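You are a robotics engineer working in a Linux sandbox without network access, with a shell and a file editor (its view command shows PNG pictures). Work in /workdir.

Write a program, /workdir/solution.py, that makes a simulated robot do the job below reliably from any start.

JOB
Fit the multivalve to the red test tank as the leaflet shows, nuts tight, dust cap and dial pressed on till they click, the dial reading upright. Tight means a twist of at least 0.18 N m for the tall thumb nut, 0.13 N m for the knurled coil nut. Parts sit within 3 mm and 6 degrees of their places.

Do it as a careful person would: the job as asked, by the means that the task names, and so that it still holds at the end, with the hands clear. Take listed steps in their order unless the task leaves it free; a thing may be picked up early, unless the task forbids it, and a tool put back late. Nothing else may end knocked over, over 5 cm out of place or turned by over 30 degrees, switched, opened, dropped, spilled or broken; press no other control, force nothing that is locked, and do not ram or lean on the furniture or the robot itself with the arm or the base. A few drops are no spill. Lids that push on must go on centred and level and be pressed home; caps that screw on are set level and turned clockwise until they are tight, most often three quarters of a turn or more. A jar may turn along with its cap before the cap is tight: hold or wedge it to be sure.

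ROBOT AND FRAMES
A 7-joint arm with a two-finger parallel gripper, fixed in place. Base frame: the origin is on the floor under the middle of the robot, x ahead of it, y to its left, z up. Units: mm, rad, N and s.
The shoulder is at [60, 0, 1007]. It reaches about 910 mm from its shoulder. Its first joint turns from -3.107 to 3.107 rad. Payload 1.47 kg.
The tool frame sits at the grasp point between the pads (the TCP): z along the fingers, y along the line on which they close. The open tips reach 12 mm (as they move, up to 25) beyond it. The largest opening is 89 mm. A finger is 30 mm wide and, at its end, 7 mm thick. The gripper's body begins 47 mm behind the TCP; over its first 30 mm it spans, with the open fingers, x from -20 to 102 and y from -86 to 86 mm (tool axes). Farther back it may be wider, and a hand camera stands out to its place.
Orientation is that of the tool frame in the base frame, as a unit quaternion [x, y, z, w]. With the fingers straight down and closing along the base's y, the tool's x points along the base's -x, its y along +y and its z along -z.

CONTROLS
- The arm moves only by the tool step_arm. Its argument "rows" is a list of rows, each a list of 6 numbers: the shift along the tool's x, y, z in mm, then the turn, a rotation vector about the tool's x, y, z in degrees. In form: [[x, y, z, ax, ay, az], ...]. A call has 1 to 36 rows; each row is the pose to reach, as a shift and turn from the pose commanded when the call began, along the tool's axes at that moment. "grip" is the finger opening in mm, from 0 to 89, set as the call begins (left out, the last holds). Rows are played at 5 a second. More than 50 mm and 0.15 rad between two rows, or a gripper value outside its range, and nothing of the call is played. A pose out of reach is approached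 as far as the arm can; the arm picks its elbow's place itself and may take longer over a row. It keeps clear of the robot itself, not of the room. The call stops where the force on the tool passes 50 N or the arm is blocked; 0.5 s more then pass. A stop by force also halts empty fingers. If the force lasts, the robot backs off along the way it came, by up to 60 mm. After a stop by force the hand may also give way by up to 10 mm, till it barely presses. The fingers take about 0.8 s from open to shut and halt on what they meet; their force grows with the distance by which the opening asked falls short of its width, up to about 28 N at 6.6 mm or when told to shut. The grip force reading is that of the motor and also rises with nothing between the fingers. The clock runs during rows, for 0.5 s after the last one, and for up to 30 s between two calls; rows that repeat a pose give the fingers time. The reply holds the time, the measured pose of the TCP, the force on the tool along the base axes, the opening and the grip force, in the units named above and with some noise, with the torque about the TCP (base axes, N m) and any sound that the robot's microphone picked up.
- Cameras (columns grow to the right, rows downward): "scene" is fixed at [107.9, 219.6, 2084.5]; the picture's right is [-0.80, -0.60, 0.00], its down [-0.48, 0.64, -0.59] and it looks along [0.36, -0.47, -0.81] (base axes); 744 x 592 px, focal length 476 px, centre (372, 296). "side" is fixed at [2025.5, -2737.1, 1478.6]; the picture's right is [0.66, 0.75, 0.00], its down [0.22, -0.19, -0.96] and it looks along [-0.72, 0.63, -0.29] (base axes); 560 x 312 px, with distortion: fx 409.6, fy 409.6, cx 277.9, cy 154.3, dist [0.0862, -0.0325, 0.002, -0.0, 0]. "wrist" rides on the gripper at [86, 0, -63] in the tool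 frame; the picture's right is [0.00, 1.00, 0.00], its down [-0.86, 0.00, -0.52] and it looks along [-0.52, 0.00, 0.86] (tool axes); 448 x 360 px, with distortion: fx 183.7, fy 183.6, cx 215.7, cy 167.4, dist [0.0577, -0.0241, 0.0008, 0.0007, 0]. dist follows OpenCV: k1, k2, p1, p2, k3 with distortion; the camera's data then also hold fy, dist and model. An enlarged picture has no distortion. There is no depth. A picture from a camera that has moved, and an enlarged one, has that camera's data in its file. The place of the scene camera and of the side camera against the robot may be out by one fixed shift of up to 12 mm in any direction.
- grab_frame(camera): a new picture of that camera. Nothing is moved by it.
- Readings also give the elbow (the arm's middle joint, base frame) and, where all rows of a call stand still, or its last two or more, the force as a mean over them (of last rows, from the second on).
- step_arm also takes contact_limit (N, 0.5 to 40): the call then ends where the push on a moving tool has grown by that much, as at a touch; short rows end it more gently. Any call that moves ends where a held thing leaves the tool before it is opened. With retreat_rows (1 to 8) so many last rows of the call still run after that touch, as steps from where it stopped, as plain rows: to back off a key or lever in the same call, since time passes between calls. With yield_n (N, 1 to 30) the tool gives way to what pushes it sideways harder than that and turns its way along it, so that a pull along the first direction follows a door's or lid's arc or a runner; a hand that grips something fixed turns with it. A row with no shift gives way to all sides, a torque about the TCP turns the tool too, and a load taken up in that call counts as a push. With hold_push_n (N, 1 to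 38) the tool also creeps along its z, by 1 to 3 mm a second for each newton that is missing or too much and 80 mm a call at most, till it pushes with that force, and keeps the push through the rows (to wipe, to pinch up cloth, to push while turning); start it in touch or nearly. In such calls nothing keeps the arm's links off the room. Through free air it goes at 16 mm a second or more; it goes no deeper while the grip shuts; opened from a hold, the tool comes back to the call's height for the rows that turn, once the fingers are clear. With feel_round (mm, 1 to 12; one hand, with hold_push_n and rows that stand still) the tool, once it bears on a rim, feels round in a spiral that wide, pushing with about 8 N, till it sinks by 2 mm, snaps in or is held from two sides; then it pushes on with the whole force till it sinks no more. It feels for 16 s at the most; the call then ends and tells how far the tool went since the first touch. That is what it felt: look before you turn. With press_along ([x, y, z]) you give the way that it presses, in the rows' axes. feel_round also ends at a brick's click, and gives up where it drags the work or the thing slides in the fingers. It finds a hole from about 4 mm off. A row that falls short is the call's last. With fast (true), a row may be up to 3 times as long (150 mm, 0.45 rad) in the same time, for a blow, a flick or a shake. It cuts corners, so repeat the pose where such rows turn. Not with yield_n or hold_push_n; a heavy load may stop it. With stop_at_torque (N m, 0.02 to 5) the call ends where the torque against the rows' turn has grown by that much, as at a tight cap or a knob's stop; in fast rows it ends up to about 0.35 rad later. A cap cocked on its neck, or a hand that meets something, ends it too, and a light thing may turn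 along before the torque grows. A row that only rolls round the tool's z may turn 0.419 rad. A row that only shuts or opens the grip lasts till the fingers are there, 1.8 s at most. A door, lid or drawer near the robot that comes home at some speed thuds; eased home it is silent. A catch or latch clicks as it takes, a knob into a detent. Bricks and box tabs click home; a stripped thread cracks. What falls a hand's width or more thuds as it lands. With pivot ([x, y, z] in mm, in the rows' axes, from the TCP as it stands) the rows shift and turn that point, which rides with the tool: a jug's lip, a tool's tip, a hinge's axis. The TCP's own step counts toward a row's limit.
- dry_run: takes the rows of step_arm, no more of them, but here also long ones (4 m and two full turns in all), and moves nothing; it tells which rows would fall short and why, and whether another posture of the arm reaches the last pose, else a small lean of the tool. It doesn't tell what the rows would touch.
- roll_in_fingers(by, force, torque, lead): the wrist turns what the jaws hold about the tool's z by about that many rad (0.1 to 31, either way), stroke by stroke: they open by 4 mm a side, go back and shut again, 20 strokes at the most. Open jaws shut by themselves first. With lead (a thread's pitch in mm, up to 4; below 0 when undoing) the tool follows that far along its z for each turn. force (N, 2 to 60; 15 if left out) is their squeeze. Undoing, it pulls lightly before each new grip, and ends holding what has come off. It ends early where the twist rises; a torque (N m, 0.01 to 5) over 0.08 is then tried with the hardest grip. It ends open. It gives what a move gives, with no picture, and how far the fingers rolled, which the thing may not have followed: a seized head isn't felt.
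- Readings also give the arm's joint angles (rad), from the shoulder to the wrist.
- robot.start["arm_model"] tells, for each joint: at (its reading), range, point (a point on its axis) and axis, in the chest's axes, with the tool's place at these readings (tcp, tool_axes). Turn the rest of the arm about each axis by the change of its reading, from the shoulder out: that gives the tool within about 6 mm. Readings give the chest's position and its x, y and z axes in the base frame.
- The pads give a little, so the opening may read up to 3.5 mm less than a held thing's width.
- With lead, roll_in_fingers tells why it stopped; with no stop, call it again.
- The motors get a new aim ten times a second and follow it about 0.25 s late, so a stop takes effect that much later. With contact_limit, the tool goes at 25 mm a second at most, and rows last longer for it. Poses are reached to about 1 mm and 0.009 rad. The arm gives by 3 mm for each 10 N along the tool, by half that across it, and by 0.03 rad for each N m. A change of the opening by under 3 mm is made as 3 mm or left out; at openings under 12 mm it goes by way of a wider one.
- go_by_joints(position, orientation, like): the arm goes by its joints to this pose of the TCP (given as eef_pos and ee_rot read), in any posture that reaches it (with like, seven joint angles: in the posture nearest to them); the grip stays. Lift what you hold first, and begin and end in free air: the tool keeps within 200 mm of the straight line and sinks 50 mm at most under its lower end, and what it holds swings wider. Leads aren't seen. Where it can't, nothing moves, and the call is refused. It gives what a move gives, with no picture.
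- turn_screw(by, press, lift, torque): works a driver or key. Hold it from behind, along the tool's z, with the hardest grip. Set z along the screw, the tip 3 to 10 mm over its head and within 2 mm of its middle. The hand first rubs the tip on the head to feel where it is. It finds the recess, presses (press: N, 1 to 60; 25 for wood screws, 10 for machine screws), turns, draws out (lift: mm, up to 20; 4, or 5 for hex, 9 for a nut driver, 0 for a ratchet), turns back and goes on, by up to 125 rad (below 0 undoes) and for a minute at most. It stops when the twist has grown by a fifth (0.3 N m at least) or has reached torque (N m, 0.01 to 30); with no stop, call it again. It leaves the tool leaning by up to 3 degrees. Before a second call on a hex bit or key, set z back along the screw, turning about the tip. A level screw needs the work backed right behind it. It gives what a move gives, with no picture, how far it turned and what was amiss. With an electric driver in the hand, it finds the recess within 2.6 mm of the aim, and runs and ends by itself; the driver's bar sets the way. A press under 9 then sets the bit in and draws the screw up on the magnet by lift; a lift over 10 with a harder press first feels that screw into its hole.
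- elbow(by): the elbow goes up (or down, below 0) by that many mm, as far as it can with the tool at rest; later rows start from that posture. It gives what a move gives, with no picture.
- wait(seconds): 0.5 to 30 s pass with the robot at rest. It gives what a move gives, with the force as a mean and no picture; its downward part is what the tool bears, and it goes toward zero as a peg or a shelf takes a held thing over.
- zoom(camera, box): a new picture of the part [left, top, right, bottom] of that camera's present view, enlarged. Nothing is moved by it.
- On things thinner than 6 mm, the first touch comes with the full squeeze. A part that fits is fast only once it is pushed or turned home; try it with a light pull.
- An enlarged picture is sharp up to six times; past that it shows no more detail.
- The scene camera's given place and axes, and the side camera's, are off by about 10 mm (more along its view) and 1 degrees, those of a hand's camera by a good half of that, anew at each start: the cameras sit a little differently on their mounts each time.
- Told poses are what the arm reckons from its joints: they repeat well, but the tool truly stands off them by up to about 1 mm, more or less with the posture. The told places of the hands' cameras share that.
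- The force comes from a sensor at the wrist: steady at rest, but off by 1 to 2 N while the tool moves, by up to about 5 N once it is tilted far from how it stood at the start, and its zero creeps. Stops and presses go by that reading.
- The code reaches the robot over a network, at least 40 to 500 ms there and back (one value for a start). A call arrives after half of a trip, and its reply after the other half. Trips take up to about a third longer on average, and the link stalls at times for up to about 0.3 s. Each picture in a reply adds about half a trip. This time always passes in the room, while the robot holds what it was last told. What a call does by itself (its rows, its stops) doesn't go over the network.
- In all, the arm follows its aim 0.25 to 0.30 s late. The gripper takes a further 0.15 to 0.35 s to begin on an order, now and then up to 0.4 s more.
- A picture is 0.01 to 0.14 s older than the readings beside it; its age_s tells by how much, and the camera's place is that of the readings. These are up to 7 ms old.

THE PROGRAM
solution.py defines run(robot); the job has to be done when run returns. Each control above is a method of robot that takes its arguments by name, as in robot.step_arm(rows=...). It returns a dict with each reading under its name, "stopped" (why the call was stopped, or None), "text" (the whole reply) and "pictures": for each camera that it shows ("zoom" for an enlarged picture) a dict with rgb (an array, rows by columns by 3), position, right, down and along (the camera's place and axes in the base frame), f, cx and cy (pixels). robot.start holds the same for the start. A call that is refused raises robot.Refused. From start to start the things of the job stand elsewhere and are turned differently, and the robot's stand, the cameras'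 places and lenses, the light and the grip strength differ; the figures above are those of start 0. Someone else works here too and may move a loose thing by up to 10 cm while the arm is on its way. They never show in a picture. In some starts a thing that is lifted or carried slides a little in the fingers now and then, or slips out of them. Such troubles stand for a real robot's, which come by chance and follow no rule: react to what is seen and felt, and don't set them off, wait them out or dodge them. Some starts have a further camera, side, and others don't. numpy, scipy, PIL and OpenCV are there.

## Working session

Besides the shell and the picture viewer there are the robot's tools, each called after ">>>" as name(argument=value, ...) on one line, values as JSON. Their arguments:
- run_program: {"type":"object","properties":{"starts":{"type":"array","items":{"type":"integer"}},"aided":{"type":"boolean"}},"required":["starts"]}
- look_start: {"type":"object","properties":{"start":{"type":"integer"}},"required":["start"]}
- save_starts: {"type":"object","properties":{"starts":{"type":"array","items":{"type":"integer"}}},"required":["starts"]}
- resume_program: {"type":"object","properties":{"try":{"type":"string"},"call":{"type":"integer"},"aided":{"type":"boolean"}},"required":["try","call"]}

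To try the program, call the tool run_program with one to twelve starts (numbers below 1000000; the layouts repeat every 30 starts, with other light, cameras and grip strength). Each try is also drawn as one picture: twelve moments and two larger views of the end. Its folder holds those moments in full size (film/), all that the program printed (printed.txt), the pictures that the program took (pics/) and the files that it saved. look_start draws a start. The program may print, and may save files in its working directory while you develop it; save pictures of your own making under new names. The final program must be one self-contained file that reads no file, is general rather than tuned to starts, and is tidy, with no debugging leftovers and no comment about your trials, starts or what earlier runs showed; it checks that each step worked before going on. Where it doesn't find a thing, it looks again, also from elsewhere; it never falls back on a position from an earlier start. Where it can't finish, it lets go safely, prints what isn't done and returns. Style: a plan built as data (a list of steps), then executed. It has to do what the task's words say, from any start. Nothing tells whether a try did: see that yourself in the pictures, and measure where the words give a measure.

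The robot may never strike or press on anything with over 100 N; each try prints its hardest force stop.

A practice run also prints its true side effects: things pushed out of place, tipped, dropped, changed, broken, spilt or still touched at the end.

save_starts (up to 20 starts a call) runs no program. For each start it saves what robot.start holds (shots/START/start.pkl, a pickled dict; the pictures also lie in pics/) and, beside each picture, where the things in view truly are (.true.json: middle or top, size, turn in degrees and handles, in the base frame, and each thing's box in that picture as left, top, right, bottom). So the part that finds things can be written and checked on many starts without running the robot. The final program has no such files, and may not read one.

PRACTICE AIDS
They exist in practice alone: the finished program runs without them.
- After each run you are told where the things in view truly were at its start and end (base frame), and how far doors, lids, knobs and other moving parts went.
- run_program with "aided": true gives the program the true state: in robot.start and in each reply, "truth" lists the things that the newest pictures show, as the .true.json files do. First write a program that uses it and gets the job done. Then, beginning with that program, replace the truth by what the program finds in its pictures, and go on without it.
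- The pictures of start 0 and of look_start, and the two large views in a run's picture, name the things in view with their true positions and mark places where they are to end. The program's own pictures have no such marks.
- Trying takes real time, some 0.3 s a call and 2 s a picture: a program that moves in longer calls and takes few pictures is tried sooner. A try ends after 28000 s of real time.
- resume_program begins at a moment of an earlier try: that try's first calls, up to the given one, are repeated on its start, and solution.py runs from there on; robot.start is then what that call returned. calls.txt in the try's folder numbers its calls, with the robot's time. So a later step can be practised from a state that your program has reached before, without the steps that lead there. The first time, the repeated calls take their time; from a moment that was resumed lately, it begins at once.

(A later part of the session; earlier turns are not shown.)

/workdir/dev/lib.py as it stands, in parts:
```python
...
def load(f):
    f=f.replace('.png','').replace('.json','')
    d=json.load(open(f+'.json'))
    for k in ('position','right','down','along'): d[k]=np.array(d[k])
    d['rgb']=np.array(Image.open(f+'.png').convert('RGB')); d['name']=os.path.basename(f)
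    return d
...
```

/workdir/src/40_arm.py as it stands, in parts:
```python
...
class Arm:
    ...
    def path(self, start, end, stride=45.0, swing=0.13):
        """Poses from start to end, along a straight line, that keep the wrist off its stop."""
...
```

```bash
cd /workdir && ls -la . src dev runs && wc -l src/*.py && cat src/10_geometry.py src/20_shapes.py
```

```text
.:
total 40
drwxr-xr-x  8 agent agent 4096 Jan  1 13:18 .
drwxr-xr-x 22 root  root  4096 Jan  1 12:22 ..
drwxr-xr-x  2 agent agent 4096 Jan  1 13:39 dev
drwxr-xr-x  2 agent agent 4096 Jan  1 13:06 pics
drwxr-xr-x 11 agent agent 4096 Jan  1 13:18 runs
drwxr-xr-x 22 agent agent 4096 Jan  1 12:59 shots
-rw-r--r--  1 agent agent 5726 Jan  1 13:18 solution.py
drwxr-xr-x  2 agent agent 4096 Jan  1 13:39 src
drwxr-xr-x  3 agent agent 4096 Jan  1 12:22 start0

dev:
total 64
drwxr-xr-x 2 agent agent 4096 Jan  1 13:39 .
drwxr-xr-x 8 agent agent 4096 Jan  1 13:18 ..
-rw-r--r-- 1 agent agent 4462 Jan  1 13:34 base.py
-rw-r--r-- 1 agent agent 1539 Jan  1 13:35 boot.py
-rw-r--r-- 1 agent agent  204 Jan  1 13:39 build.py
-rw-r--r-- 1 agent agent  989 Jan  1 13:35 core.py
-rw-r--r-- 1 agent agent 4046 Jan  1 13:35 geom.py
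-rw-r--r-- 1 agent agent 1113 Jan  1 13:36 geom14.pkl
-rw-r--r-- 1 agent agent 1113 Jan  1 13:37 geom14b.pkl
-rw-r--r-- 1 agent agent 4170 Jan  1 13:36 geom2.py
-rw-r--r-- 1 agent agent  923 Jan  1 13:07 lib.py
-rw-r--r-- 1 agent agent  695 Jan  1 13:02 mont.py
-rw-r--r-- 1 agent agent 1201 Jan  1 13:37 ov.py
-rw-r--r-- 1 agent agent  547 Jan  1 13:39 t1.py

runs:
total 44
drwxr-xr-x 11 agent agent 4096 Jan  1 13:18 .
drwxr-xr-x  8 agent agent 4096 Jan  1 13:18 ..
drwxr-xr-x  4 agent agent 4096 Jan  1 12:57 001_start0
drwxr-xr-x  4 agent agent 4096 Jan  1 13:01 003_start12
drwxr-xr-x  4 agent agent 4096 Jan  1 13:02 004_start12
drwxr-xr-x  4 agent agent 4096 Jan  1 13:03 005_start12
drwxr-xr-x  4 agent agent 4096 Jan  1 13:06 006_start12
drwxr-xr-x  4 agent agent 4096 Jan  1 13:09 007_start15
drwxr-xr-x  4 agent agent 4096 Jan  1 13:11 008_start15
drwxr-xr-x  4 agent agent 4096 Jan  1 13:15 009_start15
drwxr-xr-x  4 agent agent 4096 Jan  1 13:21 010_start14

src:
total 48
drwxr-xr-x 2 agent agent  4096 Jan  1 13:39 .
drwxr-xr-x 8 agent agent  4096 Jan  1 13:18 ..
-rw-r--r-- 1 agent agent  6965 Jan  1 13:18 10_geometry.py
-rw-r--r-- 1 agent agent  3209 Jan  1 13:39 20_shapes.py
-rw-r--r-- 1 agent agent 10952 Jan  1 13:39 30_picture.py
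-rw-r--r-- 1 agent agent  5971 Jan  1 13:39 40_arm.py
-rw-r--r-- 1 agent agent  5127 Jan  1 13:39 50_eye.py
  213 src/10_geometry.py
   71 src/20_shapes.py
  232 src/30_picture.py
  130 src/40_arm.py
  102 src/50_eye.py
  748 total
"""Fits the multivalve to the red test tank in the order of the leaflet.

The wrist camera is calibrated on the tank, and every part is located by fitting the
edges of its shape to enlarged pictures. Lengths are in mm, poses are 4 x 4 matrices.
"""
from dataclasses import dataclass
from functools import lru_cache

import cv2
import numpy as np
from scipy import ndimage
from scipy.spatial.transform import Rotation

X, Y, Z = np.eye(3)
DEG = np.pi / 180


# ---------------------------------------------------------------- poses

def unit(v):
    return v / (np.linalg.norm(v, axis=-1, keepdims=True) + 1e-12)


def length(v):
    return float(np.linalg.norm(v))


def wrap(angle):
    return (angle + np.pi) % (2 * np.pi) - np.pi


def heading(v):
    return float(np.arctan2(v[1], v[0]))


def between(a, b):
    return float(np.arccos(np.clip(unit(a) @ unit(b), -1, 1)))


def shift(x, y=None, z=None):
    pose = np.eye(4)
    pose[:3, 3] = x if y is None else (x, y, z)
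    return pose


def turn(vector):
    pose = np.eye(4)
    pose[:3, :3] = cv2.Rodrigues(np.asarray(vector, float))[0]
    return pose


def turn_of(pose):
    return Rotation.from_matrix(pose[:3, :3]).as_rotvec()


def turn_between(a, b):
    """The rotation vector of the shortest turn from direction a to direction b."""
    return unit(np.cross(a, b)) * between(a, b)


def inverse(pose):
    result = np.eye(4)
    result[:3, :3] = pose[:3, :3].T
    result[:3, 3] = -pose[:3, :3].T @ pose[:3, 3]
    return result


def apply(pose, points):
    return np.asarray(points, float) @ pose[:3, :3].T + pose[:3, 3]


def place(pose):
    return pose[:3, 3]


def axis(pose):
    return pose[:3, 2]


def put_at(pose, point):
    result = pose.copy()
    result[:3, 3] = point
    return result


def nudged(pose, change):
    """The pose after a shift and a turn, both given along its own axes."""
    return pose @ shift(change[:3]) @ turn(change[3:6])


def pointing_down(yaw):
    """A tool pose with the fingers straight down and the camera towards yaw."""
    return turn(Z * yaw) @ turn(X * np.pi)


# ---------------------------------------------------------------- solids

@dataclass(frozen=True)
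class Tube:
    """An upright cylinder. edges: t top rim, b bottom rim, s sides, T and B the bore's rims."""
    x: float
    y: float
    radius: float
    low: float
    high: float
    bore: float = 0.0
    edges: str = "tsb"

    def distance(self, points):
        rho = np.hypot(points[..., 0] - self.x, points[..., 1] - self.y)
        across = np.maximum(rho - self.radius, self.bore - rho) if self.bore else rho - self.radius
        along = np.maximum(self.low - points[..., 2], points[..., 2] - self.high)
        outside = np.hypot(np.maximum(across, 0), np.maximum(along, 0))
        return outside + np.minimum(np.maximum(across, along), 0)

    def blocks(self, eye, rays, grow):
        ox, oy = eye[0] - self.x, eye[1] - self.y
        a = rays[:, 0] ** 2 + rays[:, 1] ** 2 + 1e-9
        middle = -(ox * rays[:, 0] + oy * rays[:, 1]) / a

        def half_chord(radius):
            return np.sqrt(np.maximum(middle ** 2 - (ox * ox + oy * oy - radius ** 2) / a, 0))

        ends = (np.array([[self.low - grow], [self.high + grow]]) - eye[2]) / (rays[:, 2] + 1e-9)
        half = half_chord(self.radius + grow)
        enter = np.maximum(np.maximum(ends.min(0), middle - half), 0)
        leave = np.minimum(np.minimum(ends.max(0), middle + half), 1)
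        hit = enter < leave
        if self.bore:
            half = half_chord(self.bore - grow)
            hit &= (enter < middle - half) | (leave > middle + half)
        return hit

    def outline(self, eye, spacing):
        pieces = []
        for code, radius, z in (("t", self.radius, self.high), ("b", self.radius, self.low),
                                ("T", self.bore, self.high), ("B", self.bore, self.low)):
            if code in self.edges:
                count = int(np.clip(2 * np.pi * radius / spacing, 12, 120))
                angles = np.arange(count) * 2 * np.pi / count
                cos, sin = np.cos(angles), np.sin(angles)
                pieces.append(np.c_[self.x + radius * cos, self.y + radius * sin,
                                    np.full(count, z), -sin, cos, np.zeros(count)])
        away = np.hypot(eye[0] - self.x, eye[1] - self.y)
        if "s" in self.edges and away > 1.3 * self.radius:
            for side in (-1, 1):
                angle = heading((eye[0] - self.x, eye[1] - self.y)) + side * np.arccos(self.radius / away)
                x, y = self.x + self.radius * np.cos(angle), self.y + self.radius * np.sin(angle)
                pieces.append(segment((x, y, self.low), (x, y, self.high), spacing))
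        return pieces

    def hull(self):
        angles = np.arange(24) * np.pi / 12
        return np.array([(self.x + self.radius * np.cos(a), self.y + self.radius * np.sin(a), z)
                         for a in angles for z in (self.low, self.high)])


@dataclass(frozen=True)
class Block:
    """A box between two corners. edges names the axes along which its edges show."""
    low: tuple
    high: tuple
    edges: str = "xyz"

    def distance(self, points):
        gap = np.maximum(np.array(self.low) - points, points - np.array(self.high))
        return np.linalg.norm(np.maximum(gap, 0), axis=-1) + np.minimum(gap.max(-1), 0)

    def blocks(self, eye, rays, grow):
        a = (np.array(self.low) - grow - eye) / (rays + 1e-9)
        b = (np.array(self.high) + grow - eye) / (rays + 1e-9)
        return np.maximum(np.minimum(a, b).max(1), 0) < np.minimum(np.maximum(a, b).min(1), 1)

    def outline(self, eye, spacing):
        corners = self.hull()
        return [segment(corners[i], corners[i | bit], spacing)
                for name, bit in zip("xyz", (4, 2, 1)) if name in self.edges
                for i in range(8) if not i & bit]

    def hull(self):
        xs, ys, zs = zip(self.low, self.high)
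        return np.array([(x, y, z) for x in xs for y in ys for z in zs], float)


def segment(a, b, spacing):
    """Points along a line, each followed by the line's direction."""
    a, b = np.asarray(a, float), np.asarray(b, float)
    count = int(np.clip(length(b - a) / spacing, 1, 60))
    steps = (np.arange(count)[:, None] + 0.5) / count
    return np.c_[a + (b - a) * steps, np.tile(unit(b - a), (count, 1))]


@lru_cache(maxsize=256)
def hull_of(shape):
    return np.vstack([solid.hull() for solid in shape])


def distance_to(shape, pose, points):
    local = apply(inverse(pose), points)
    return np.min([solid.distance(local) for solid in shape], axis=0)


def hidden_by(shape, pose, eye, points, grow):
    """Which points are hidden from the eye by the shape, taken larger by grow."""
    back = inverse(pose)
    eye = apply(back, eye)
    rays = apply(back, points) - eye
    hidden = np.zeros(len(rays), bool)
    for solid in shape:
        hidden |= solid.blocks(eye, rays, grow)
    return hidden


# ---------------------------------------------------------------- the things of the job
# The tank's frame lies on its flange: x along the studs, y away from the label, z up.
# A part's frame lies on its axis at its underside; the valve's lies on top of its flange.

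TANK_HEIGHT = 70.0
TANK_RADIUS = 85.0
STUDS = (-62.7, 70.3)
VALVE_SEAT = 11.0
DIAL_BOSS = (-17.5, 0.0)
FILLER = (17.8, -23.2)
COIL_POST = (20.8, 17.2)

TANK = (Tube(0, 0, 40.1, -8, 0, edges="t"),
        Tube(0, 0, 20.3, 0, 2.5, 17.9, "T"),
        *(Tube(x, 0, 9.9, -18, 4.8, edges="t") for x in STUDS),
        *(Tube(x, 0, 2.6, 5, 18, edges="") for x in STUDS),
        Tube(0, 0, TANK_RADIUS, -66, -17, edges=""),
        Tube(0, 0, 76, -17, -10, edges=""),
        Block((-78, -78, -70), (78, 78, -66), ""),
        *(Tube(x, y, 7.5, -66, -60, edges="") for x in (-67, 67) for y in (-67, 67)))

VALVE = (Tube(0, 0, 39.9, -5.8, 0),
         *(Tube(x, 0, 11.3, -5.8, 0, 3.3, "tsbT") for x in STUDS),
         Block((-55, -9, -5.8), (-39, 9, 0), "x"),
         Block((39, -9, -5.8), (63, 9, 0), "x"),
         Tube(*DIAL_BOSS, 16.1, 0, 14.8, edges="ts"),
         Tube(*DIAL_BOSS, 13.6, 14.8, 20.4, edges="t"),
         Tube(*FILLER, 9.7, 0, 11, edges=""),
         Tube(*FILLER, 7.0, 11, 20.5, 4.0, "sT"),
         Tube(*COIL_POST, 8.7, 0, 6.5, edges=""),
         Tube(*COIL_POST, 6.0, 6.5, 32.8, edges="ts"),
         Tube(*COIL_POST, 2.5, 32.8, 40, edges=""),
         Tube(0, 0, 16, -62, -5.8, edges=""))
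VALVE_STAND = (Tube(0, 0, 24.5, 0, 64, edges=""), Block((-42, -34, 0), (42, 34, 9), ""))

RING = (Tube(0, 0, 28, 0.4, 4.6, 21.4, "tsbTB"),)
RING_STAND = (Block((-42, -10, 0), (42, 10, 11), ""), Block((-45, -20, 0), (45, 20, 3), ""))

THUMB_NUT = (Tube(0, 0, 10.8, 0, 3.2, 3.3, "tsbB"),
             Tube(0, 0, 7.5, 3.2, 22, edges="s"),
             Tube(0, 0, 12.9, 22, 35, 2.8, "tsbT"))
DUST_CAP = (Tube(0, 0, 10.9, 0, 10, 8.0, "sbB"), Tube(0, 0, 10.9, 10, 15.8, edges="ts"))
DIAL = (Tube(0, 0, 18.5, 0, 6.5, 14.3, "sbB"), Tube(0, 0, 18.5, 6.5, 15.3, edges="s"),
        Tube(0, 0, 17.2, 15.3, 16.2, edges="t"))
COIL = (Tube(0, 0, 14, 0.2, 26.8, 6.6, "tsbTB"), Block((-6, 12, 13), (6, 18, 25)))
COIL_NUT = (Tube(0, 0, 11.2, 0.2, 14.8, 3.0, "tsbT"),)

# The leaflet's frame lies at the middle of its foot, leaning back with the board.
LEAFLET_LEAN = turn(-X * 33 * DEG)
LEAFLET = (Block((-210, 0, 0), (210, 2, 315)),)
LEAFLET_ROOM = (Block((-210, 0, 0), (210, 110, 315)),)


def tip_reach(opening):
    """How far the fingertips stand beyond the TCP."""
    return float(np.sqrt(55.0 ** 2 - ((opening - 18) / 2) ** 2) - 30)


@lru_cache(maxsize=64)
def hand_in_view(opening):
    """The fingers and the gripper's body, as far as the wrist camera sees them."""
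    tip, half = tip_reach(opening), opening / 2
    solids = [Block((-24, -54, -150), (24, 54, -46))]
    for side in (-1, 1):
        for x, inner, outer, low, high in ((16, 0, 7, tip - 42, tip), (8, 7, 14, tip - 55, tip - 8),
                                           (15, -4, 43, -75, tip - 42)):
            ys = sorted((side * (half + inner), side * (half + outer)))
            solids.append(Block((-x, ys[0], low), (x, ys[1], high)))
    return tuple(solids)
```

```bash
cd /workdir && cat src/30_picture.py
```

```text
# ---------------------------------------------------------------- pictures and edge fitting

class Picture:
    """One camera picture. mount is the camera's error of place, shared by all of its pictures."""

    def __init__(self, data, mount=None, tool=None, opening=None):
        self.rgb = np.asarray(data["rgb"])
        self.smooth = cv2.GaussianBlur(self.rgb.astype(np.float32), (0, 0), 0.8)
        self.focal = np.array([data["f"], data.get("fy", data["f"])], float)
        self.centre = np.array([data["cx"], data["cy"]], float)
        self.dist = np.array(data.get("dist", np.zeros(5)), float)
        self.told = shift(data["position"])
        axes = np.c_[data["right"], data["down"], data["along"]]
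        self.told[:3, :3] = Rotation.from_matrix(axes).as_matrix()
        self.mount = np.zeros(6) if mount is None else mount
        self.tool, self.opening = tool, opening
        self.slopes = {}

    @property
    def pose(self):
        return nudged(self.told, self.mount)

    @property
    def eye(self):
        return place(self.pose)

    def project(self, points, pose=None):
        """Pixel places of points; those far outside the view land far outside the picture."""
        local = apply(inverse(self.pose if pose is None else pose), points)
        flat = local[..., :2] / np.maximum(local[..., 2:], 1e-3)
        if self.dist.any():
            k1, k2, p1, p2, _ = self.dist
            x, y = flat[..., 0], flat[..., 1]
            r2 = np.minimum(x * x + y * y, 3.0)
            gain = 1 + k1 * r2 + k2 * r2 * r2
            bent = np.stack([x * gain + 2 * p1 * x * y + p2 * (r2 + 2 * x * x),
                             y * gain + p1 * (r2 + 2 * y * y) + 2 * p2 * x * y], -1)
            flat = np.where(r2[..., None] < 3.0, bent, flat * 10)
        return np.clip(flat * self.focal + self.centre - 0.5, -3e4, 3e4)

    def rays(self, pixels):
        flat = (np.asarray(pixels, float).reshape(-1, 2) + 0.5 - self.centre) / self.focal
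        if self.dist.any():
            flat = cv2.undistortPoints(flat[:, None], np.eye(3), self.dist)[:, 0]
        return unit(np.c_[flat, np.ones(len(flat))] @ self.pose[:3, :3].T)

    def on_level(self, pixels, height):
        rays = self.rays(pixels)
        return self.eye + rays * (height - self.eye[2]) / np.minimum(rays[:, 2:], -1e-3)

    def scale_at(self, point):
        """Pixels for each mm at that point."""
        return self.focal[0] / max((point - self.eye) @ axis(self.pose), 20.0)

    def shows(self, pixels, border=2):
        height, width = self.rgb.shape[:2]
        return ((pixels[..., 0] > border) & (pixels[..., 0] < width - 1 - border)
                & (pixels[..., 1] > border) & (pixels[..., 1] < height - 1 - border))

    def slope_field(self, blur):
        """Products of the colour slopes (uu, uv, vv) after a blur of that many pixels."""
        blur = round(max(blur, 0.7) * 2) / 2
        if blur not in self.slopes:
            image = cv2.GaussianBlur(np.sqrt(self.rgb.astype(np.float32) + 8) * 22, (0, 0), blur)
            du, dv = (cv2.Sobel(image, -1, *order) * (blur / 8) for order in ((1, 0), (0, 1)))
            self.slopes[blur] = np.dstack([(a * b).mean(2) for a, b in ((du, du), (du, dv), (dv, dv))])
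        return self.slopes[blur]

    def hides(self, points, others=()):
        """Which points lie behind the hand or behind other things."""
        hidden = np.zeros(len(points), bool)
        eye = self.eye
        if self.tool is not None:
            hidden |= hidden_by(hand_in_view(round(self.opening, 1)), self.tool, eye, points, 0.4)
        for shape, pose in others:
            hidden |= hidden_by(shape, pose, eye, points, -0.3)
        return hidden


def sample(image, pixels):
    """Values of an image at an array of pixel places."""
    flat = pixels.reshape(-1, 2).astype(np.float32)
    padded = np.resize(flat, (-(-len(flat) // 1024), 1024, 2))
    values = cv2.remap(image, padded, None, cv2.INTER_LINEAR, borderMode=cv2.BORDER_REPLICATE)
    return values.reshape(-1, *image.shape[2:])[:len(flat)].reshape(pixels.shape[:-1] + image.shape[2:])


def visible_edges(picture, shape, pose, others, spacing):
    """Edge points of a shape that the picture shows: own places, pixels and pixel normals."""
    eye = apply(inverse(pose), picture.eye)
    edges = np.vstack([piece for solid in shape for piece in solid.outline(eye, spacing)])
    edges = edges[~hidden_by(shape, np.eye(4), eye, edges[:, :3], -0.05)]
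    points = apply(pose, edges[:, :3])
    pixels = picture.project(points)
    keep = picture.shows(pixels) & ~picture.hides(points, others)
    edges, pixels = edges[keep], pixels[keep]
    along = unit(picture.project(apply(pose, edges[:, :3] + 0.05 * edges[:, 3:])) - pixels)
    return edges[:, :3], pixels, along[:, ::-1] * (1, -1)


def nearest_edges(picture, pixels, normals, reach):
    """Offset along each normal to a strong edge within reach pixels, and the edge's strength."""
    span = int(np.ceil(reach)) + 2
    steps = np.arange(-span, span + 1)
    line = pixels[:, None] + normals[:, None] * steps[None, :, None]
    along = (normals[:, ::-1] * (1, -1))[:, None]
    profile = np.mean([sample(picture.smooth, line + along * k) for k in (-3, -1.5, 0, 1.5, 3)], axis=0)
    profile = np.sqrt(profile + 8) * 22
    slope = np.linalg.norm(profile[:, 2:] - profile[:, :-2], axis=2) / 3.5
    middle, before, after = slope[:, 1:-1], slope[:, :-2], slope[:, 2:]
    peak = (middle >= before) & (middle > after)
    worth = peak * middle / (middle + 10) * np.exp(-(steps[2:-2] / (reach + 0.5)) ** 2)
    index = np.arange(len(pixels)), worth.argmax(1)
    bend = np.minimum(before[index] + after[index] - 2 * middle[index], -1e-6)
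    offset = steps[2:-2][index[1]] + np.clip(0.5 * (before[index] - after[index]) / bend, -1, 1)
    return offset, middle[index] * peak[index]


def grid(step, *reaches):
    """Shifts on a regular grid, up to the given reach along each axis."""
    axes = [np.arange(-(reach // step), reach // step + 1) * step for reach in reaches]
    return np.stack(np.meshgrid(*axes, indexing="ij"), -1).reshape(-1, len(axes))


def edge_scores(pictures, shape, pose, shifts, step, others=()):
    """How well the shape's edges meet those of the pictures, for each shift of the pose."""
    total, count = np.zeros(len(shifts)), 0
    spacing = float(np.clip(np.ptp(hull_of(shape), axis=0).max() / 14, 1.8, 16.0))
    for picture in pictures:
        points, _, normals = visible_edges(picture, shape, pose, others, spacing)
        if len(points):
            pixels = picture.project(apply(pose, points) + shifts[:, None])
            field = sample(picture.slope_field(0.6 * step * picture.scale_at(place(pose))), pixels)
            u, v = normals.T
            across = np.maximum(field[..., 0] * u * u + 2 * field[..., 1] * u * v + field[..., 2] * v * v, 0)
            along = np.sqrt(np.maximum(field[..., 0] + field[..., 2] - across, 0))
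            across = np.sqrt(across)
            total += (np.maximum(across - along, 0) / (across + 5) * picture.shows(pixels)).sum(1)
            count += len(points)
    return total / (count + 10)


def search(pictures, shape, poses, shifts, step, others=(), keep=1):
    """The best of the poses, each at its best shift, as (score, pose) pairs."""
    found = []
    for pose in poses:
        scores = edge_scores(pictures, shape, pose, shifts, step, others)
        found.append((float(scores.max()), shift(shifts[scores.argmax()]) @ pose))
    return sorted(found, key=lambda pair: -pair[0])[:keep]


@dataclass
class Fit:
    pose: np.ndarray
    quality: float
    count: int


def refine(pictures, shape, pose, slack, others=(), reaches=(3, 2, 1.2, 0.8, 0.6), prior=None):
    """Fits a shape's edges to pictures.

    slack holds the expected error of the prior pose along and about its own axes;
    a zero keeps that value fixed.
    """
    slack = np.asarray(slack, float)
    free = np.flatnonzero(slack)
    prior = pose if prior is None else prior
    gap = inverse(prior) @ pose
    change = np.r_[place(gap), turn_of(gap)]
    spacing = float(np.clip(np.ptp(hull_of(shape), axis=0).max() / 40, 1.0, 2.0))
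    for reach in reaches:
        pose = nudged(prior, change)
        matches = [match_edges(picture, shape, pose, others, spacing, reach) for picture in pictures]

        def errors(values):
            trial = nudged(prior, values)
            return np.concatenate([match.errors(trial) for match in matches])

        weights = np.concatenate([match.weights for match in matches])
        if len(weights) < 12:
            return Fit(pose, 0.0, len(weights))
        change = robust_step(errors, change, free, slack, weights, reach)
    pose = nudged(prior, change)
    matches = [match_edges(picture, shape, pose, others, spacing, 0.6) for picture in pictures]
    support = np.concatenate([match.support for match in matches])
    return Fit(pose, float(support.mean()) if len(support) else 0.0, len(support))


@dataclass
class Match:
    """Edge points of a shape, paired with the edges found beside them in a picture."""
    picture: Picture
    points: np.ndarray
    found: np.ndarray
    normals: np.ndarray
    weights: np.ndarray
    support: np.ndarray
    scale: float

    def errors(self, pose, camera=None):
        pixels = self.picture.project(apply(pose, self.points), camera)
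        return ((pixels - self.found) * self.normals).sum(1) / self.scale


def match_edges(picture, shape, pose, others, spacing, reach):
    points, pixels, normals = visible_edges(picture, shape, pose, others, spacing)
    if not len(points):
        return Match(picture, points, pixels, normals, np.zeros(0), np.zeros(0), 1.0)
    scale = picture.scale_at(apply(pose, points.mean(0)))
    offset, strength = nearest_edges(picture, pixels, normals, max(reach * scale, 1.5))
    weights = strength ** 2 / (strength ** 2 + 3.0 ** 2)
    support = weights * np.exp(-0.5 * (offset / max(0.4 * scale, 0.8)) ** 2)
    return Match(picture, points, pixels + normals * offset[:, None], normals, weights, support, scale)


def robust_step(errors, values, free, slack, weights, reach):
    """Reweighted least squares on errors (mm), with a pull of each value towards zero."""
    residual = errors(values)
    nudges = np.minimum(slack[free], 1.0) * 1e-3
    slopes = np.array([(errors(values + np.eye(len(values))[i] * step) - residual) / step
                       for i, step in zip(free, nudges)]).T
    step = np.zeros(len(free))
    for width in reach * np.array([1.0, 0.6, 0.4, 0.3, 0.3]):
        left = residual + slopes @ step
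        trust = weights / (1 + (left / width) ** 2) ** 2 / max(0.8, reach) ** 2
        normal = slopes.T @ (slopes * trust[:, None]) + np.diag(slack[free] ** -2.0)
        step = -np.linalg.solve(normal, slopes.T @ (trust * residual) + values[free] / slack[free] ** 2)
    values = values.copy()
    values[free] += step
    return values
```

```bash
cd /workdir && cat src/40_arm.py src/50_eye.py; cat dev/core.py dev/build.py
```

```text
# ---------------------------------------------------------------- the arm

class Setback(Exception):
    """A step did not go as planned and has to be tried anew."""


class Dropped(Setback):
    """The held part has left the fingers."""


class Arm:
    """Moves the tool to poses in the base frame and keeps the latest readings."""

    def __init__(self, robot):
        self.robot = robot
        self.sounds = []
        self._take(robot.start)
        self.aim = self.pose
        model = robot.start["arm_model"]
        joints = np.array(model["point"])
        self.shoulder = np.array(robot.start["chest position"]) + joints[0]
        self.upper_arm = length(joints[3] - joints[1])
        self.forearm = length(joints[5] - joints[3])
        hand_axis = np.array(model["axis"][6])
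        hand = np.array(model["tcp"]) - joints[5]
        self.hand_length = float(hand @ hand_axis)
        self.hand_offset = length(hand - hand_axis * self.hand_length)

    def _take(self, reply):
        self.reply = reply
        self.pose = shift(reply["eef_pos"])
        self.pose[:3, :3] = Rotation.from_quat(reply["ee_rot"]).as_matrix()
        self.opening = reply["opening"]
        self.force = np.array(reply.get("mean force", reply["contact_force"]), float)
        self.sounds += [line for line in reply["text"].splitlines() if line.startswith("heard")]

    def heard(self, sound):
        return any(sound in line for line in self.sounds)

    def call(self, control, **arguments):
        """Runs a control that steers by itself; the aim is then where the tool stands."""
        self._take(getattr(self.robot, control)(**arguments))
        self.aim = self.pose
        return self.reply

    def rows(self, poses, start=None):
        back = inverse(self.aim if start is None else start)
        return [[round(float(value), 3) for value in (*place(back @ pose), *turn_of(back @ pose) / DEG)]
                for pose in poses]

    def step(self, poses, **options):
        """One step_arm call through the poses; returns why it stopped, if it did."""
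        self._take(self.robot.step_arm(rows=self.rows(poses), **options))
        gap = inverse(poses[-1]) @ self.pose
        if self.reply["stopped"] or "measured one" in self.reply["text"] or length(place(gap)) > 8:
            self.aim = self.pose
        elif length(self.force) < 4:
            self.aim = nudged(poses[-1], 0.2 * np.r_[place(gap), turn_of(gap)])
        else:
            self.aim = poses[-1]
        stop = self.reply["stopped"] or ""
        if "left the tool" in stop:
            raise Dropped("the part slipped out of the fingers")
        return stop

    def bearing(self, point):
        return heading(point - self.shoulder)

    def angles(self, pose):
        """The tool's lean from straight down, and its yaw, counted on from the arm's bearing."""
        lean = turn_between(-Z, axis(pose))
        yaw = heading((turn(-lean) @ pose)[:3, 0])
        bearing = self.bearing(place(pose))
        return lean, bearing + wrap(yaw - bearing)

    def path(self, start, end, stride=45.0, swing=0.13):
        """Poses from start to end, along a straight line, that keep the wrist off its stop."""
        (lean0, yaw0), (lean1, yaw1) = self.angles(start), self.angles(end)
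        if start is self.aim:
            roll = self.reply["joint angles"][6]
            yaw0 += 2 * np.pi * np.round((self.bearing(place(start)) - roll - yaw0) / (2 * np.pi))
        if length(turn_of(inverse(start) @ end)) < 0.1:
            yaw1 = yaw0 + wrap(yaw1 - yaw0)
        way = place(end) - place(start)
        count = int(max(length(way) / stride, (length(lean1 - lean0) + abs(yaw1 - yaw0)) / swing)) + 1
        return [shift(place(start) + way * t) @ turn(lean0 + (lean1 - lean0) * t)
                @ pointing_down(yaw0 + (yaw1 - yaw0) * t) for t in np.arange(1, count + 1) / count]

    def follow(self, poses, **options):
        """Plays poses in as many calls as they need; returns why it stopped, if it did."""
        while poses:
            count = min(len(poses), 35)
            turned = [length(turn_of(inverse(self.aim) @ pose)) > 2.8 for pose in poses[:count]]
            count = turned.index(True) + 1 if any(turned) else count
            part, poses = poses[:count], poses[count:]
            stop = self.step(part if poses else part + part[-1:], **options)
            if stop or length(place(self.pose) - place(part[-1])) > 8:
                return stop or "fell short"
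        return ""

    def go(self, *waypoints, stride=45.0, **options):
        poses, start = [], self.aim
        for end in waypoints:
            poses += self.path(start, end, stride)
            start = end
        stop = self.follow(poses, **options)
        if stop:
            raise Setback(f"the arm did not get through: {stop}")

    def grip(self, opening, rows=1):
        self.step([self.aim] * rows, grip=float(np.clip(opening, 0, 89)))

    def posture(self, pose):
        """Wrist place, stretch, wrist twist, bend and roll with the elbow up (approximate)."""
        z = axis(pose)
        outward = turn(turn_between(-Z, z))[:3, :3] @ unit((place(pose) - self.shoulder) * (1, 1, 0))
        for _ in range(5):
            wrist = place(pose) - z * self.hand_length - outward * self.hand_offset
            stretch = length(wrist - self.shoulder)
            line = unit(wrist - self.shoulder)
            side = unit(np.cross(Z, line))
            cosine = (stretch ** 2 + self.forearm ** 2 - self.upper_arm ** 2) / (2 * stretch * self.forearm)
            forearm = turn(side * (np.arccos(np.clip(cosine, -1, 1)) - 0.22))[:3, :3] @ line
            across = unit(forearm - z * (forearm @ z))
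            outward = unit(outward + across * np.sign(across @ outward + 1e-9))
        twist = between(np.cross(outward, z), side)
        bend = np.arctan2(forearm @ outward, forearm @ z)
        return wrist, stretch, twist, float(bend), between(outward, pose[:3, 0])


# ---------------------------------------------------------------- the wrist camera

class Eye:
    """Takes wrist pictures and knows where the camera truly sits on the hand."""

    def __init__(self, robot, arm):
        self.robot, self.arm = robot, arm
        self.mount = np.zeros(6)
        self.first = Picture(robot.start["pictures"]["wrist"], self.mount, arm.pose, arm.opening)
        self.on_hand = inverse(arm.pose) @ self.first.told

    def camera(self, tool):
        return nudged(tool @ self.on_hand, self.mount)

    def wide(self):
        data = self.robot.grab_frame(camera="wrist")["pictures"]["wrist"]
        return Picture(data, self.mount, self.arm.pose, self.arm.opening)

    def close(self, point, radius):
        """An enlarged picture of a ball round the point."""
        camera = self.camera(self.arm.pose)
        size = np.array(self.first.rgb.shape[1::-1], float)
        middle = self.first.project(point, camera)
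        ball = self.first.project(point + radius * np.vstack([camera[:3, :2].T, -camera[:3, :2].T]), camera)
        half = size * min((np.abs(ball - middle).max(0) / size).max(), 0.5)
        half = np.maximum(half, size / 12)
        middle = np.clip(middle, half, size - half)
        box = [int(round(value)) for value in (*(middle - half), *(middle + half))]
        data = self.robot.zoom(camera="wrist", box=box)["pictures"]["zoom"]
        return Picture(data, self.mount, self.arm.pose, self.arm.opening)

    def viewpoint(self, point, yaw, pitch, distance):
        """The tool pose that has the point in mid-picture, leaning as far as the reach needs.

        yaw counts from the arm's bearing; pitch turns the view towards straight down.
        """
        bearing = self.arm.bearing(point)
        for lean in np.arange(0, 60, 3) * DEG:
            tool = (turn(Z * bearing) @ turn(-Y * lean) @ pointing_down(yaw) @ turn(Y * pitch))
            camera = tool @ self.on_hand
            tool = put_at(tool, point - axis(camera) * distance - place(camera))
            if self.arm.posture(tool)[1] < EASY_STRETCH:
                break
        return tool

    def calibrate(self, views, shape, pose):
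        """Solves for the camera's mount and the pose of a shape from (picture, own fit) views."""
        slack = np.array([6, 6, 6, 0.015, 0.015, 0.015, 20, 20, 20, 0, 0, 0.1])
        values = np.r_[self.mount, np.zeros(6)]
        matches = [match_edges(picture, shape, fit, (), 2.0, 0.8) for picture, fit in views]
        for reach in (12, 6, 3, 1.5, 1.0, 0.8):
            if reach < 2:
                current = nudged(pose, values[6:])
                matches = [match_edges(picture, shape, current, (), 2.0, reach) for picture, _ in views]

            def errors(trial):
                return np.concatenate([match.errors(nudged(pose, trial[6:]), nudged(match.picture.told, trial[:6]))
                                       for match in matches])

            weights = np.concatenate([match.weights for match in matches]) * max(reach, 0.8) ** 2
            values = robust_step(errors, values, np.flatnonzero(slack), slack, weights, reach)
            self.mount[:] = values[:6]
        support = np.concatenate([match.support for match in matches])
        return Fit(nudged(pose, values[6:]), float(support.mean()), len(support))


def red_discs(picture):
    """Places of red discs that would be as wide as the tank, the largest in the picture first."""
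    red, green, blue = picture.smooth.transpose(2, 0, 1)
    mask = ((red > 1.35 * green + 6) & (red > 1.35 * blue + 6) & (green < 1.35 * blue + 10)).astype(np.uint8)
    mask = cv2.morphologyEx(mask, cv2.MORPH_OPEN, np.ones((3, 3), np.uint8))
    places = []
    for contour in sorted(cv2.findContours(mask, cv2.RETR_EXTERNAL, cv2.CHAIN_APPROX_NONE)[0],
                          key=cv2.contourArea, reverse=True)[:5]:
        if cv2.contourArea(contour) < 400:
            break
        hull = cv2.convexHull(contour)[:, 0]
        if picture.rays(hull)[:, 2].max() > -0.25:
            continue
        flat = (picture.on_level(hull, picture.eye[2] - 100) - picture.eye)[:, :2]
        middle, sides, _ = cv2.minAreaRect(flat.astype(np.float32))
        if min(sides) > 0.6 * max(sides):
            scale = 2 * TANK_RADIUS / np.sqrt(sides[0] * sides[1])
            places.append(picture.eye + np.r_[middle, -100] * scale + Z * 22)
    return places


def fit_tank(picture, guess, yaws, reach):
    """The tank's pose in one picture, searched for near a guess."""
    ray = unit(guess - picture.eye)
    steps = grid(2.5, reach, reach, 2.5 * (reach // 4))
    shifts = steps * (1, 1, 0) + steps[:, 2:] * 2.5 * ray
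    [(_, pose)] = search([picture], TANK[:2] + TANK[6:], [shift(guess)], shifts, 2.5)
    pose = refine([picture], TANK[:2] + TANK[6:], pose, (8, 8, 12, 0, 0, 0), reaches=(3, 2, 1)).pose
    tries = search([picture], TANK, [pose @ turn(Z * yaw) for yaw in yaws], grid(1.5, 1.5, 1.5, 0), 1.5, keep=3)
    fits = [refine([picture], TANK, pose, (5, 5, 8, 0.02, 0.02, 0.05)) for _, pose in tries]
    return max(fits, key=lambda fit: fit.quality)


EASY_STRETCH = 628.0


import glob,os
_src=''.join(open(f).read() for f in sorted(glob.glob('/workdir/src/*.py')))
exec(compile(_src,'core_src','exec'))
import pickle
from PIL import Image, ImageDraw
def tool_of(d):
    T=np.eye(4); T[:3,3]=d['tool'][0]; T[:3,:3]=d['tool'][1]; return T
def overlay(pic,items,others=(),zoom=1,spacing=1.5):
    im=cv2.resize(pic.rgb,None,fx=zoom,fy=zoom,interpolation=cv2.INTER_CUBIC).copy()
    for shape,pose in items:
        _,px,_=visible_edges(pic,shape,pose,others,spacing)
        for u,v in px: cv2.circle(im,(int(round((u+.5)*zoom-.5)),int(round((v+.5)*zoom-.5))),0 if zoom<2 else 1,(255,0,255),-1)
    return im
def sheet(ims,out,cols=4):
    h=max(i.shape[0] for i in ims); w=max(i.shape[1] for i in ims)
    W=np.zeros((h*((len(ims)+cols-1)//cols),w*cols,3),np.uint8)
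    for k,i in enumerate(ims): W[(k//cols)*h:(k//cols)*h+i.shape[0],(k%cols)*w:(k%cols)*w+i.shape[1]]=i
    Image.fromarray(W).save(out)
np.set_printoptions(precision=2,suppress=True,linewidth=160)
import glob,sys
src=''.join(open(f).read() for f in sorted(glob.glob('/workdir/src/*.py')))
for f in sys.argv[1:]: src+='\n\n'+open(f).read()
open('/workdir/solution.py','w').write(src.rstrip('\n')+'\n')
```

View /workdir/start0/pics/000_scene.png

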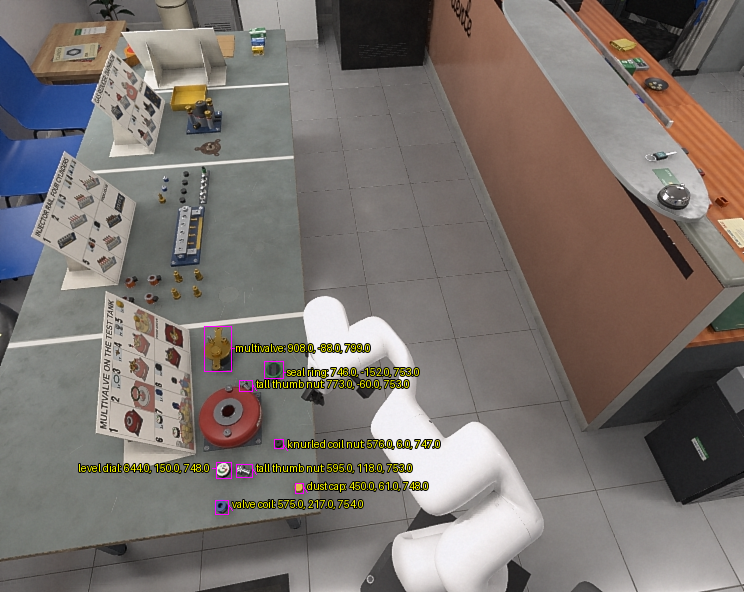

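```bash
cd /workdir && cat dev/base.py dev/t1.py; python3 - <<'E'
import json
d=json.load(open('shots/14/pics/000_scene.true.json')) if __import__('os').path.exists('shots/14/pics/000_scene.true.json') else None
import glob; print(glob.glob('shots/14/*')+glob.glob('shots/14/pics/*'))
print(json.dumps(d)[:3000])
E
```

```text
import numpy as np, pickle, cv2
from scipy.spatial.transform import Rotation as Rot
UP=np.array([0,0,1.]); SH=np.array([60,0,1007.])
def unit(v): return v/np.linalg.norm(v)
def rotv(v): return Rot.from_rotvec(v).as_matrix()
def down(yaw):
    x=np.array([np.cos(yaw),np.sin(yaw),0]); z=np.array([0,0,-1.]); return np.c_[x,np.cross(z,x),z]
def split(p,R):
    """lean (rotation vector) and heading relative to the radial direction"""
    z=R[:,2]; ax=np.cross(-UP,z); s=np.linalg.norm(ax)
    lean=ax/s*np.arctan2(s,-z[2]) if s>1e-9 else np.zeros(3)
    x=rotv(-lean)@R[:,0]
    az=np.arctan2(p[1]-SH[1],p[0]-SH[0])
    return lean,az,(np.arctan2(x[1],x[0])-az+np.pi)%(2*np.pi)-np.pi
def stretch(p,R):
    z=R[:,2]; d=p-247*z-SH; u=unit(d-z*(d@z)); return np.linalg.norm(d-76*u)
def tip(w): return 25-55+np.sqrt(55**2-((w-18)/2)**2)
class Arm:
    def __init__(s,robot):
        s.r=robot; s.take(robot.start); s.sync()
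    def take(s,r):
        s.last=r; s.p=np.array(r['eef_pos']); s.R=Rot.from_quat(r['ee_rot']).as_matrix(); return r
    def sync(s): s.cp,s.cR=s.p,s.R
    def rows(s,poses,**kw):
        rows=[[float(v) for v in (*(s.cR.T@(p-s.cp)),*np.degrees(Rot.from_matrix(s.cR.T@R).as_rotvec()))] for p,R in poses]
        r=s.take(s.r.step_arm(rows=rows,**kw)); s.cp,s.cR=poses[-1]
        extra=[l for l in r['text'].split('\n') if l.split(':')[0] not in KNOWN]
        if extra: print('   !!',extra)
        if r['stopped'] or 'measured one' in r['text'] or np.linalg.norm(s.cp-s.p)>6: s.sync()
        elif np.linalg.norm(r['contact_force'])<4:
            s.cp=s.cp+0.2*(s.p-s.cp); s.cR=s.cR@rotv(0.2*Rot.from_matrix(s.cR.T@s.R).as_rotvec())
        return r
    def move(s,p,R=None,step=45,ang=0.13,hold=1,**kw):
        R=s.cR if R is None else R; p=np.array(p,float)
        for attempt in range(4):
            l0,a0,h0=split(s.cp,s.cR); l1,a1,h1=split(p,R)
            y0,y1=a0+h0,a1+h1
            if attempt==0 and s.last['joint angles'][6]*h0>0 and abs(h0)>2.3: y0-=np.sign(h0)*2*np.pi
            if abs(y1-y0)>6: y0+=np.sign(y1-y0)*2*np.pi
            n=int(max(1,np.ceil(np.linalg.norm(p-s.cp)/step),np.ceil((np.linalg.norm(l1-l0)+abs(y1-y0))/ang)))
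            ts=np.arange(1,n+1)/n
            ts=ts[ts*(np.linalg.norm(l1-l0)+abs(y1-y0))<3.0][:34]
            poses=[(s.cp+(p-s.cp)*t,rotv(l0+(l1-l0)*t)@down(y0+(y1-y0)*t)) for t in ts]
            r=s.rows(poses+[poses[-1]]*hold,**kw)
            if r['stopped']: return r
            if ts[-1]==1: break
        return s.last
    def grip(s,w,n=1):
        return s.rows([(s.cp,s.cR)]*n,grip=float(w))
    def say(s,t=''):
        r=s.last; print(t,'t',r['time'],'p',r['eef_pos'],'F',r['contact_force'],'T',r['ft_torque'],'w',r['opening'],r['finger_force'])
KNOWN=['mean force','time','eef_pos','ee_rot','contact_force','ft_torque','opening','finger_force','joint angles','elbow',"joints allow a turn about the tool's z of",'chest position','chest axes']
CAM=np.array([86,0,-63.]); ALONG=np.array([-0.5187,0,0.8549])
def proj(pic,P):
    P=np.atleast_2d(P)-pic['position']
    x=P@pic['right']/(P@pic['along']); y=P@pic['down']/(P@pic['along'])
    if 'dist' in pic:
        k1,k2,p1,p2,k3=pic['dist']; r2=x*x+y*y; g=1+k1*r2+k2*r2*r2+k3*r2**3
        x,y=x*g+2*p1*x*y+p2*(r2+2*x*x), y*g+p1*(r2+2*y*y)+2*p2*x*y
    return np.c_[x*pic['f']+pic['cx'],y*pic.get('fy',pic['f'])+pic['cy']]
SAVED=[]
def wristcam(a):
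    w=dict(a.r.start['pictures']['wrist']); w['position']=a.p+a.R@CAM
    w['right']=a.R[:,1]; w['along']=a.R@ALONG; w['down']=np.cross(w['along'],w['right']); return w
def zoom_at(a,P,half,tag='',cam='wrist'):
    full=wristcam(a) if cam=='wrist' else a.r.start['pictures'][cam]
    H,W=full['rgb'].shape[:2]
    u,v=proj(full,P)[0]; d=(np.array(P)-full['position'])@full['along']; h=half*full['f']/d
    box=[int(max(0,u-h*1.244)),int(max(0,v-h)),int(min(W,u+h*1.244)),int(min(H,v+h))]
    r=a.r.zoom(camera=cam,box=box); p=r['pictures']['zoom']; p['tag']=tag; p['tool']=(a.p,a.R); p['opening']=a.last['opening']; p['truth']=r.get('truth'); SAVED.append(p)
    return p
def grab(a,tag=''):
    r=a.r.grab_frame(camera='wrist'); p=r['pictures']['wrist']; p['tag']=tag; p['tool']=(a.p,a.R); p['opening']=a.last['opening']; p['truth']=r.get('truth'); SAVED.append(p); return p
def view_pose(c,yaw,pitch,dist):
    R=down(yaw)@Rot.from_euler('y',np.radians(pitch)).as_matrix()
    return np.array(c)-R@ALONG*dist-R@CAM,R
def dump(): pickle.dump(SAVED,open('saved.pkl','wb'))
import sys; sys.path.insert(0,'/workdir/dev')
from core import *
import json,time
class R: pass
for i in range(20):
    r=R(); r.start=pickle.load(open(f'shots/{i}/start.pkl','rb'))
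    t=[o for o in json.load(open(f'shots/{i}/pics/000_scene.true.json'))['things'] if o['name']=='multivalve'][0]
    T=shift(t['centre'][0],t['centre'][1],810)@turn(Z*t['yaw']*DEG)@shift(-213.5,-40,0)
    a=Arm(r); e=Eye(r,a)
    print(i,place(T),[ (p-place(T)).round() for p in red_discs(e.first)], np.round(a.posture(a.pose)[1:],2), r.start['joint angles'][4:])
['shots/14/start.pkl', 'shots/14/pics', 'shots/14/pics/000_wrist.true.json', 'shots/14/pics/000_scene.png', 'shots/14/pics/000_side.true.json', 'shots/14/pics/000_wrist.json', 'shots/14/pics/000_scene.json', 'shots/14/pics/000_scene.true.json', 'shots/14/pics/000_wrist.png', 'shots/14/pics/000_side.json', 'shots/14/pics/000_side.png']
{"time_s": 0.0, "things": [{"name": "seal ring", "centre": [370.0, 265.0, 753.0], "size": [56.0, 56.0, 5.0], "yaw": -90.0, "tilt": 0, "foot_top_z": [751.0, 756.0], "box": [241, 369, 260, 386]}, {"name": "multivalve", "centre": [530.0, 196.0, 799.0], "size": [155.0, 80.0, 102.0], "yaw": -90.0, "tilt": 0, "foot_top_z": [748.0, 850.0], "box": [187, 332, 214, 369]}, {"name": "valve coil", "centre": [444.0, 546.0, 754.0], "size": [28.0, 32.0, 27.0], "yaw": -167.0, "tilt": 0, "foot_top_z": [740.0, 767.0], "box": [198, 460, 210, 474]}, {"name": "tall thumb nut", "centre": [538.0, 549.0, 753.0], "size": [26.0, 26.0, 35.0], "yaw": 148.0, "tilt": 90, "foot_top_z": [740.0, 766.0], "box": [162, 458, 177, 473]}, {"name": "tall thumb nut", "centre": [361.0, 404.0, 753.0], "size": [26.0, 26.0, 35.0], "yaw": -97.0, "tilt": 90, "foot_top_z": [740.0, 766.0], "box": [238, 413, 250, 427]}, {"name": "dust cap", "centre": [541.0, 298.0, 748.0], "size": [22.0, 22.0, 16.0], "yaw": 85.0, "tilt": 0, "foot_top_z": [740.0, 756.0], "box": [189, 380, 198, 388]}, {"name": "level dial", "centre": [632.0, 360.0, 748.0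], "size": [37.0, 37.0, 16.0], "yaw": -173.0, "tilt": 0, "foot_top_z": [740.0, 756.0], "box": [151, 395, 165, 408]}, {"name": "knurled coil nut", "centre": [402.0, 643.0, 747.0], "size": [23.0, 23.0, 15.0], "yaw": -4.0, "tilt": 0, "foot_top_z": [740.0, 755.0], "box": [206, 500, 216, 510]}, {"name": "multivalve leaflet", "centre": [788.0, 393.0, 873.0], "size": [420.0, 193.0, 265.0], "yaw": -89.0, "tilt": 0, "foot_top_z": [740.0, 1005.0], "box": [2, 300, 155, 484]}]}
```

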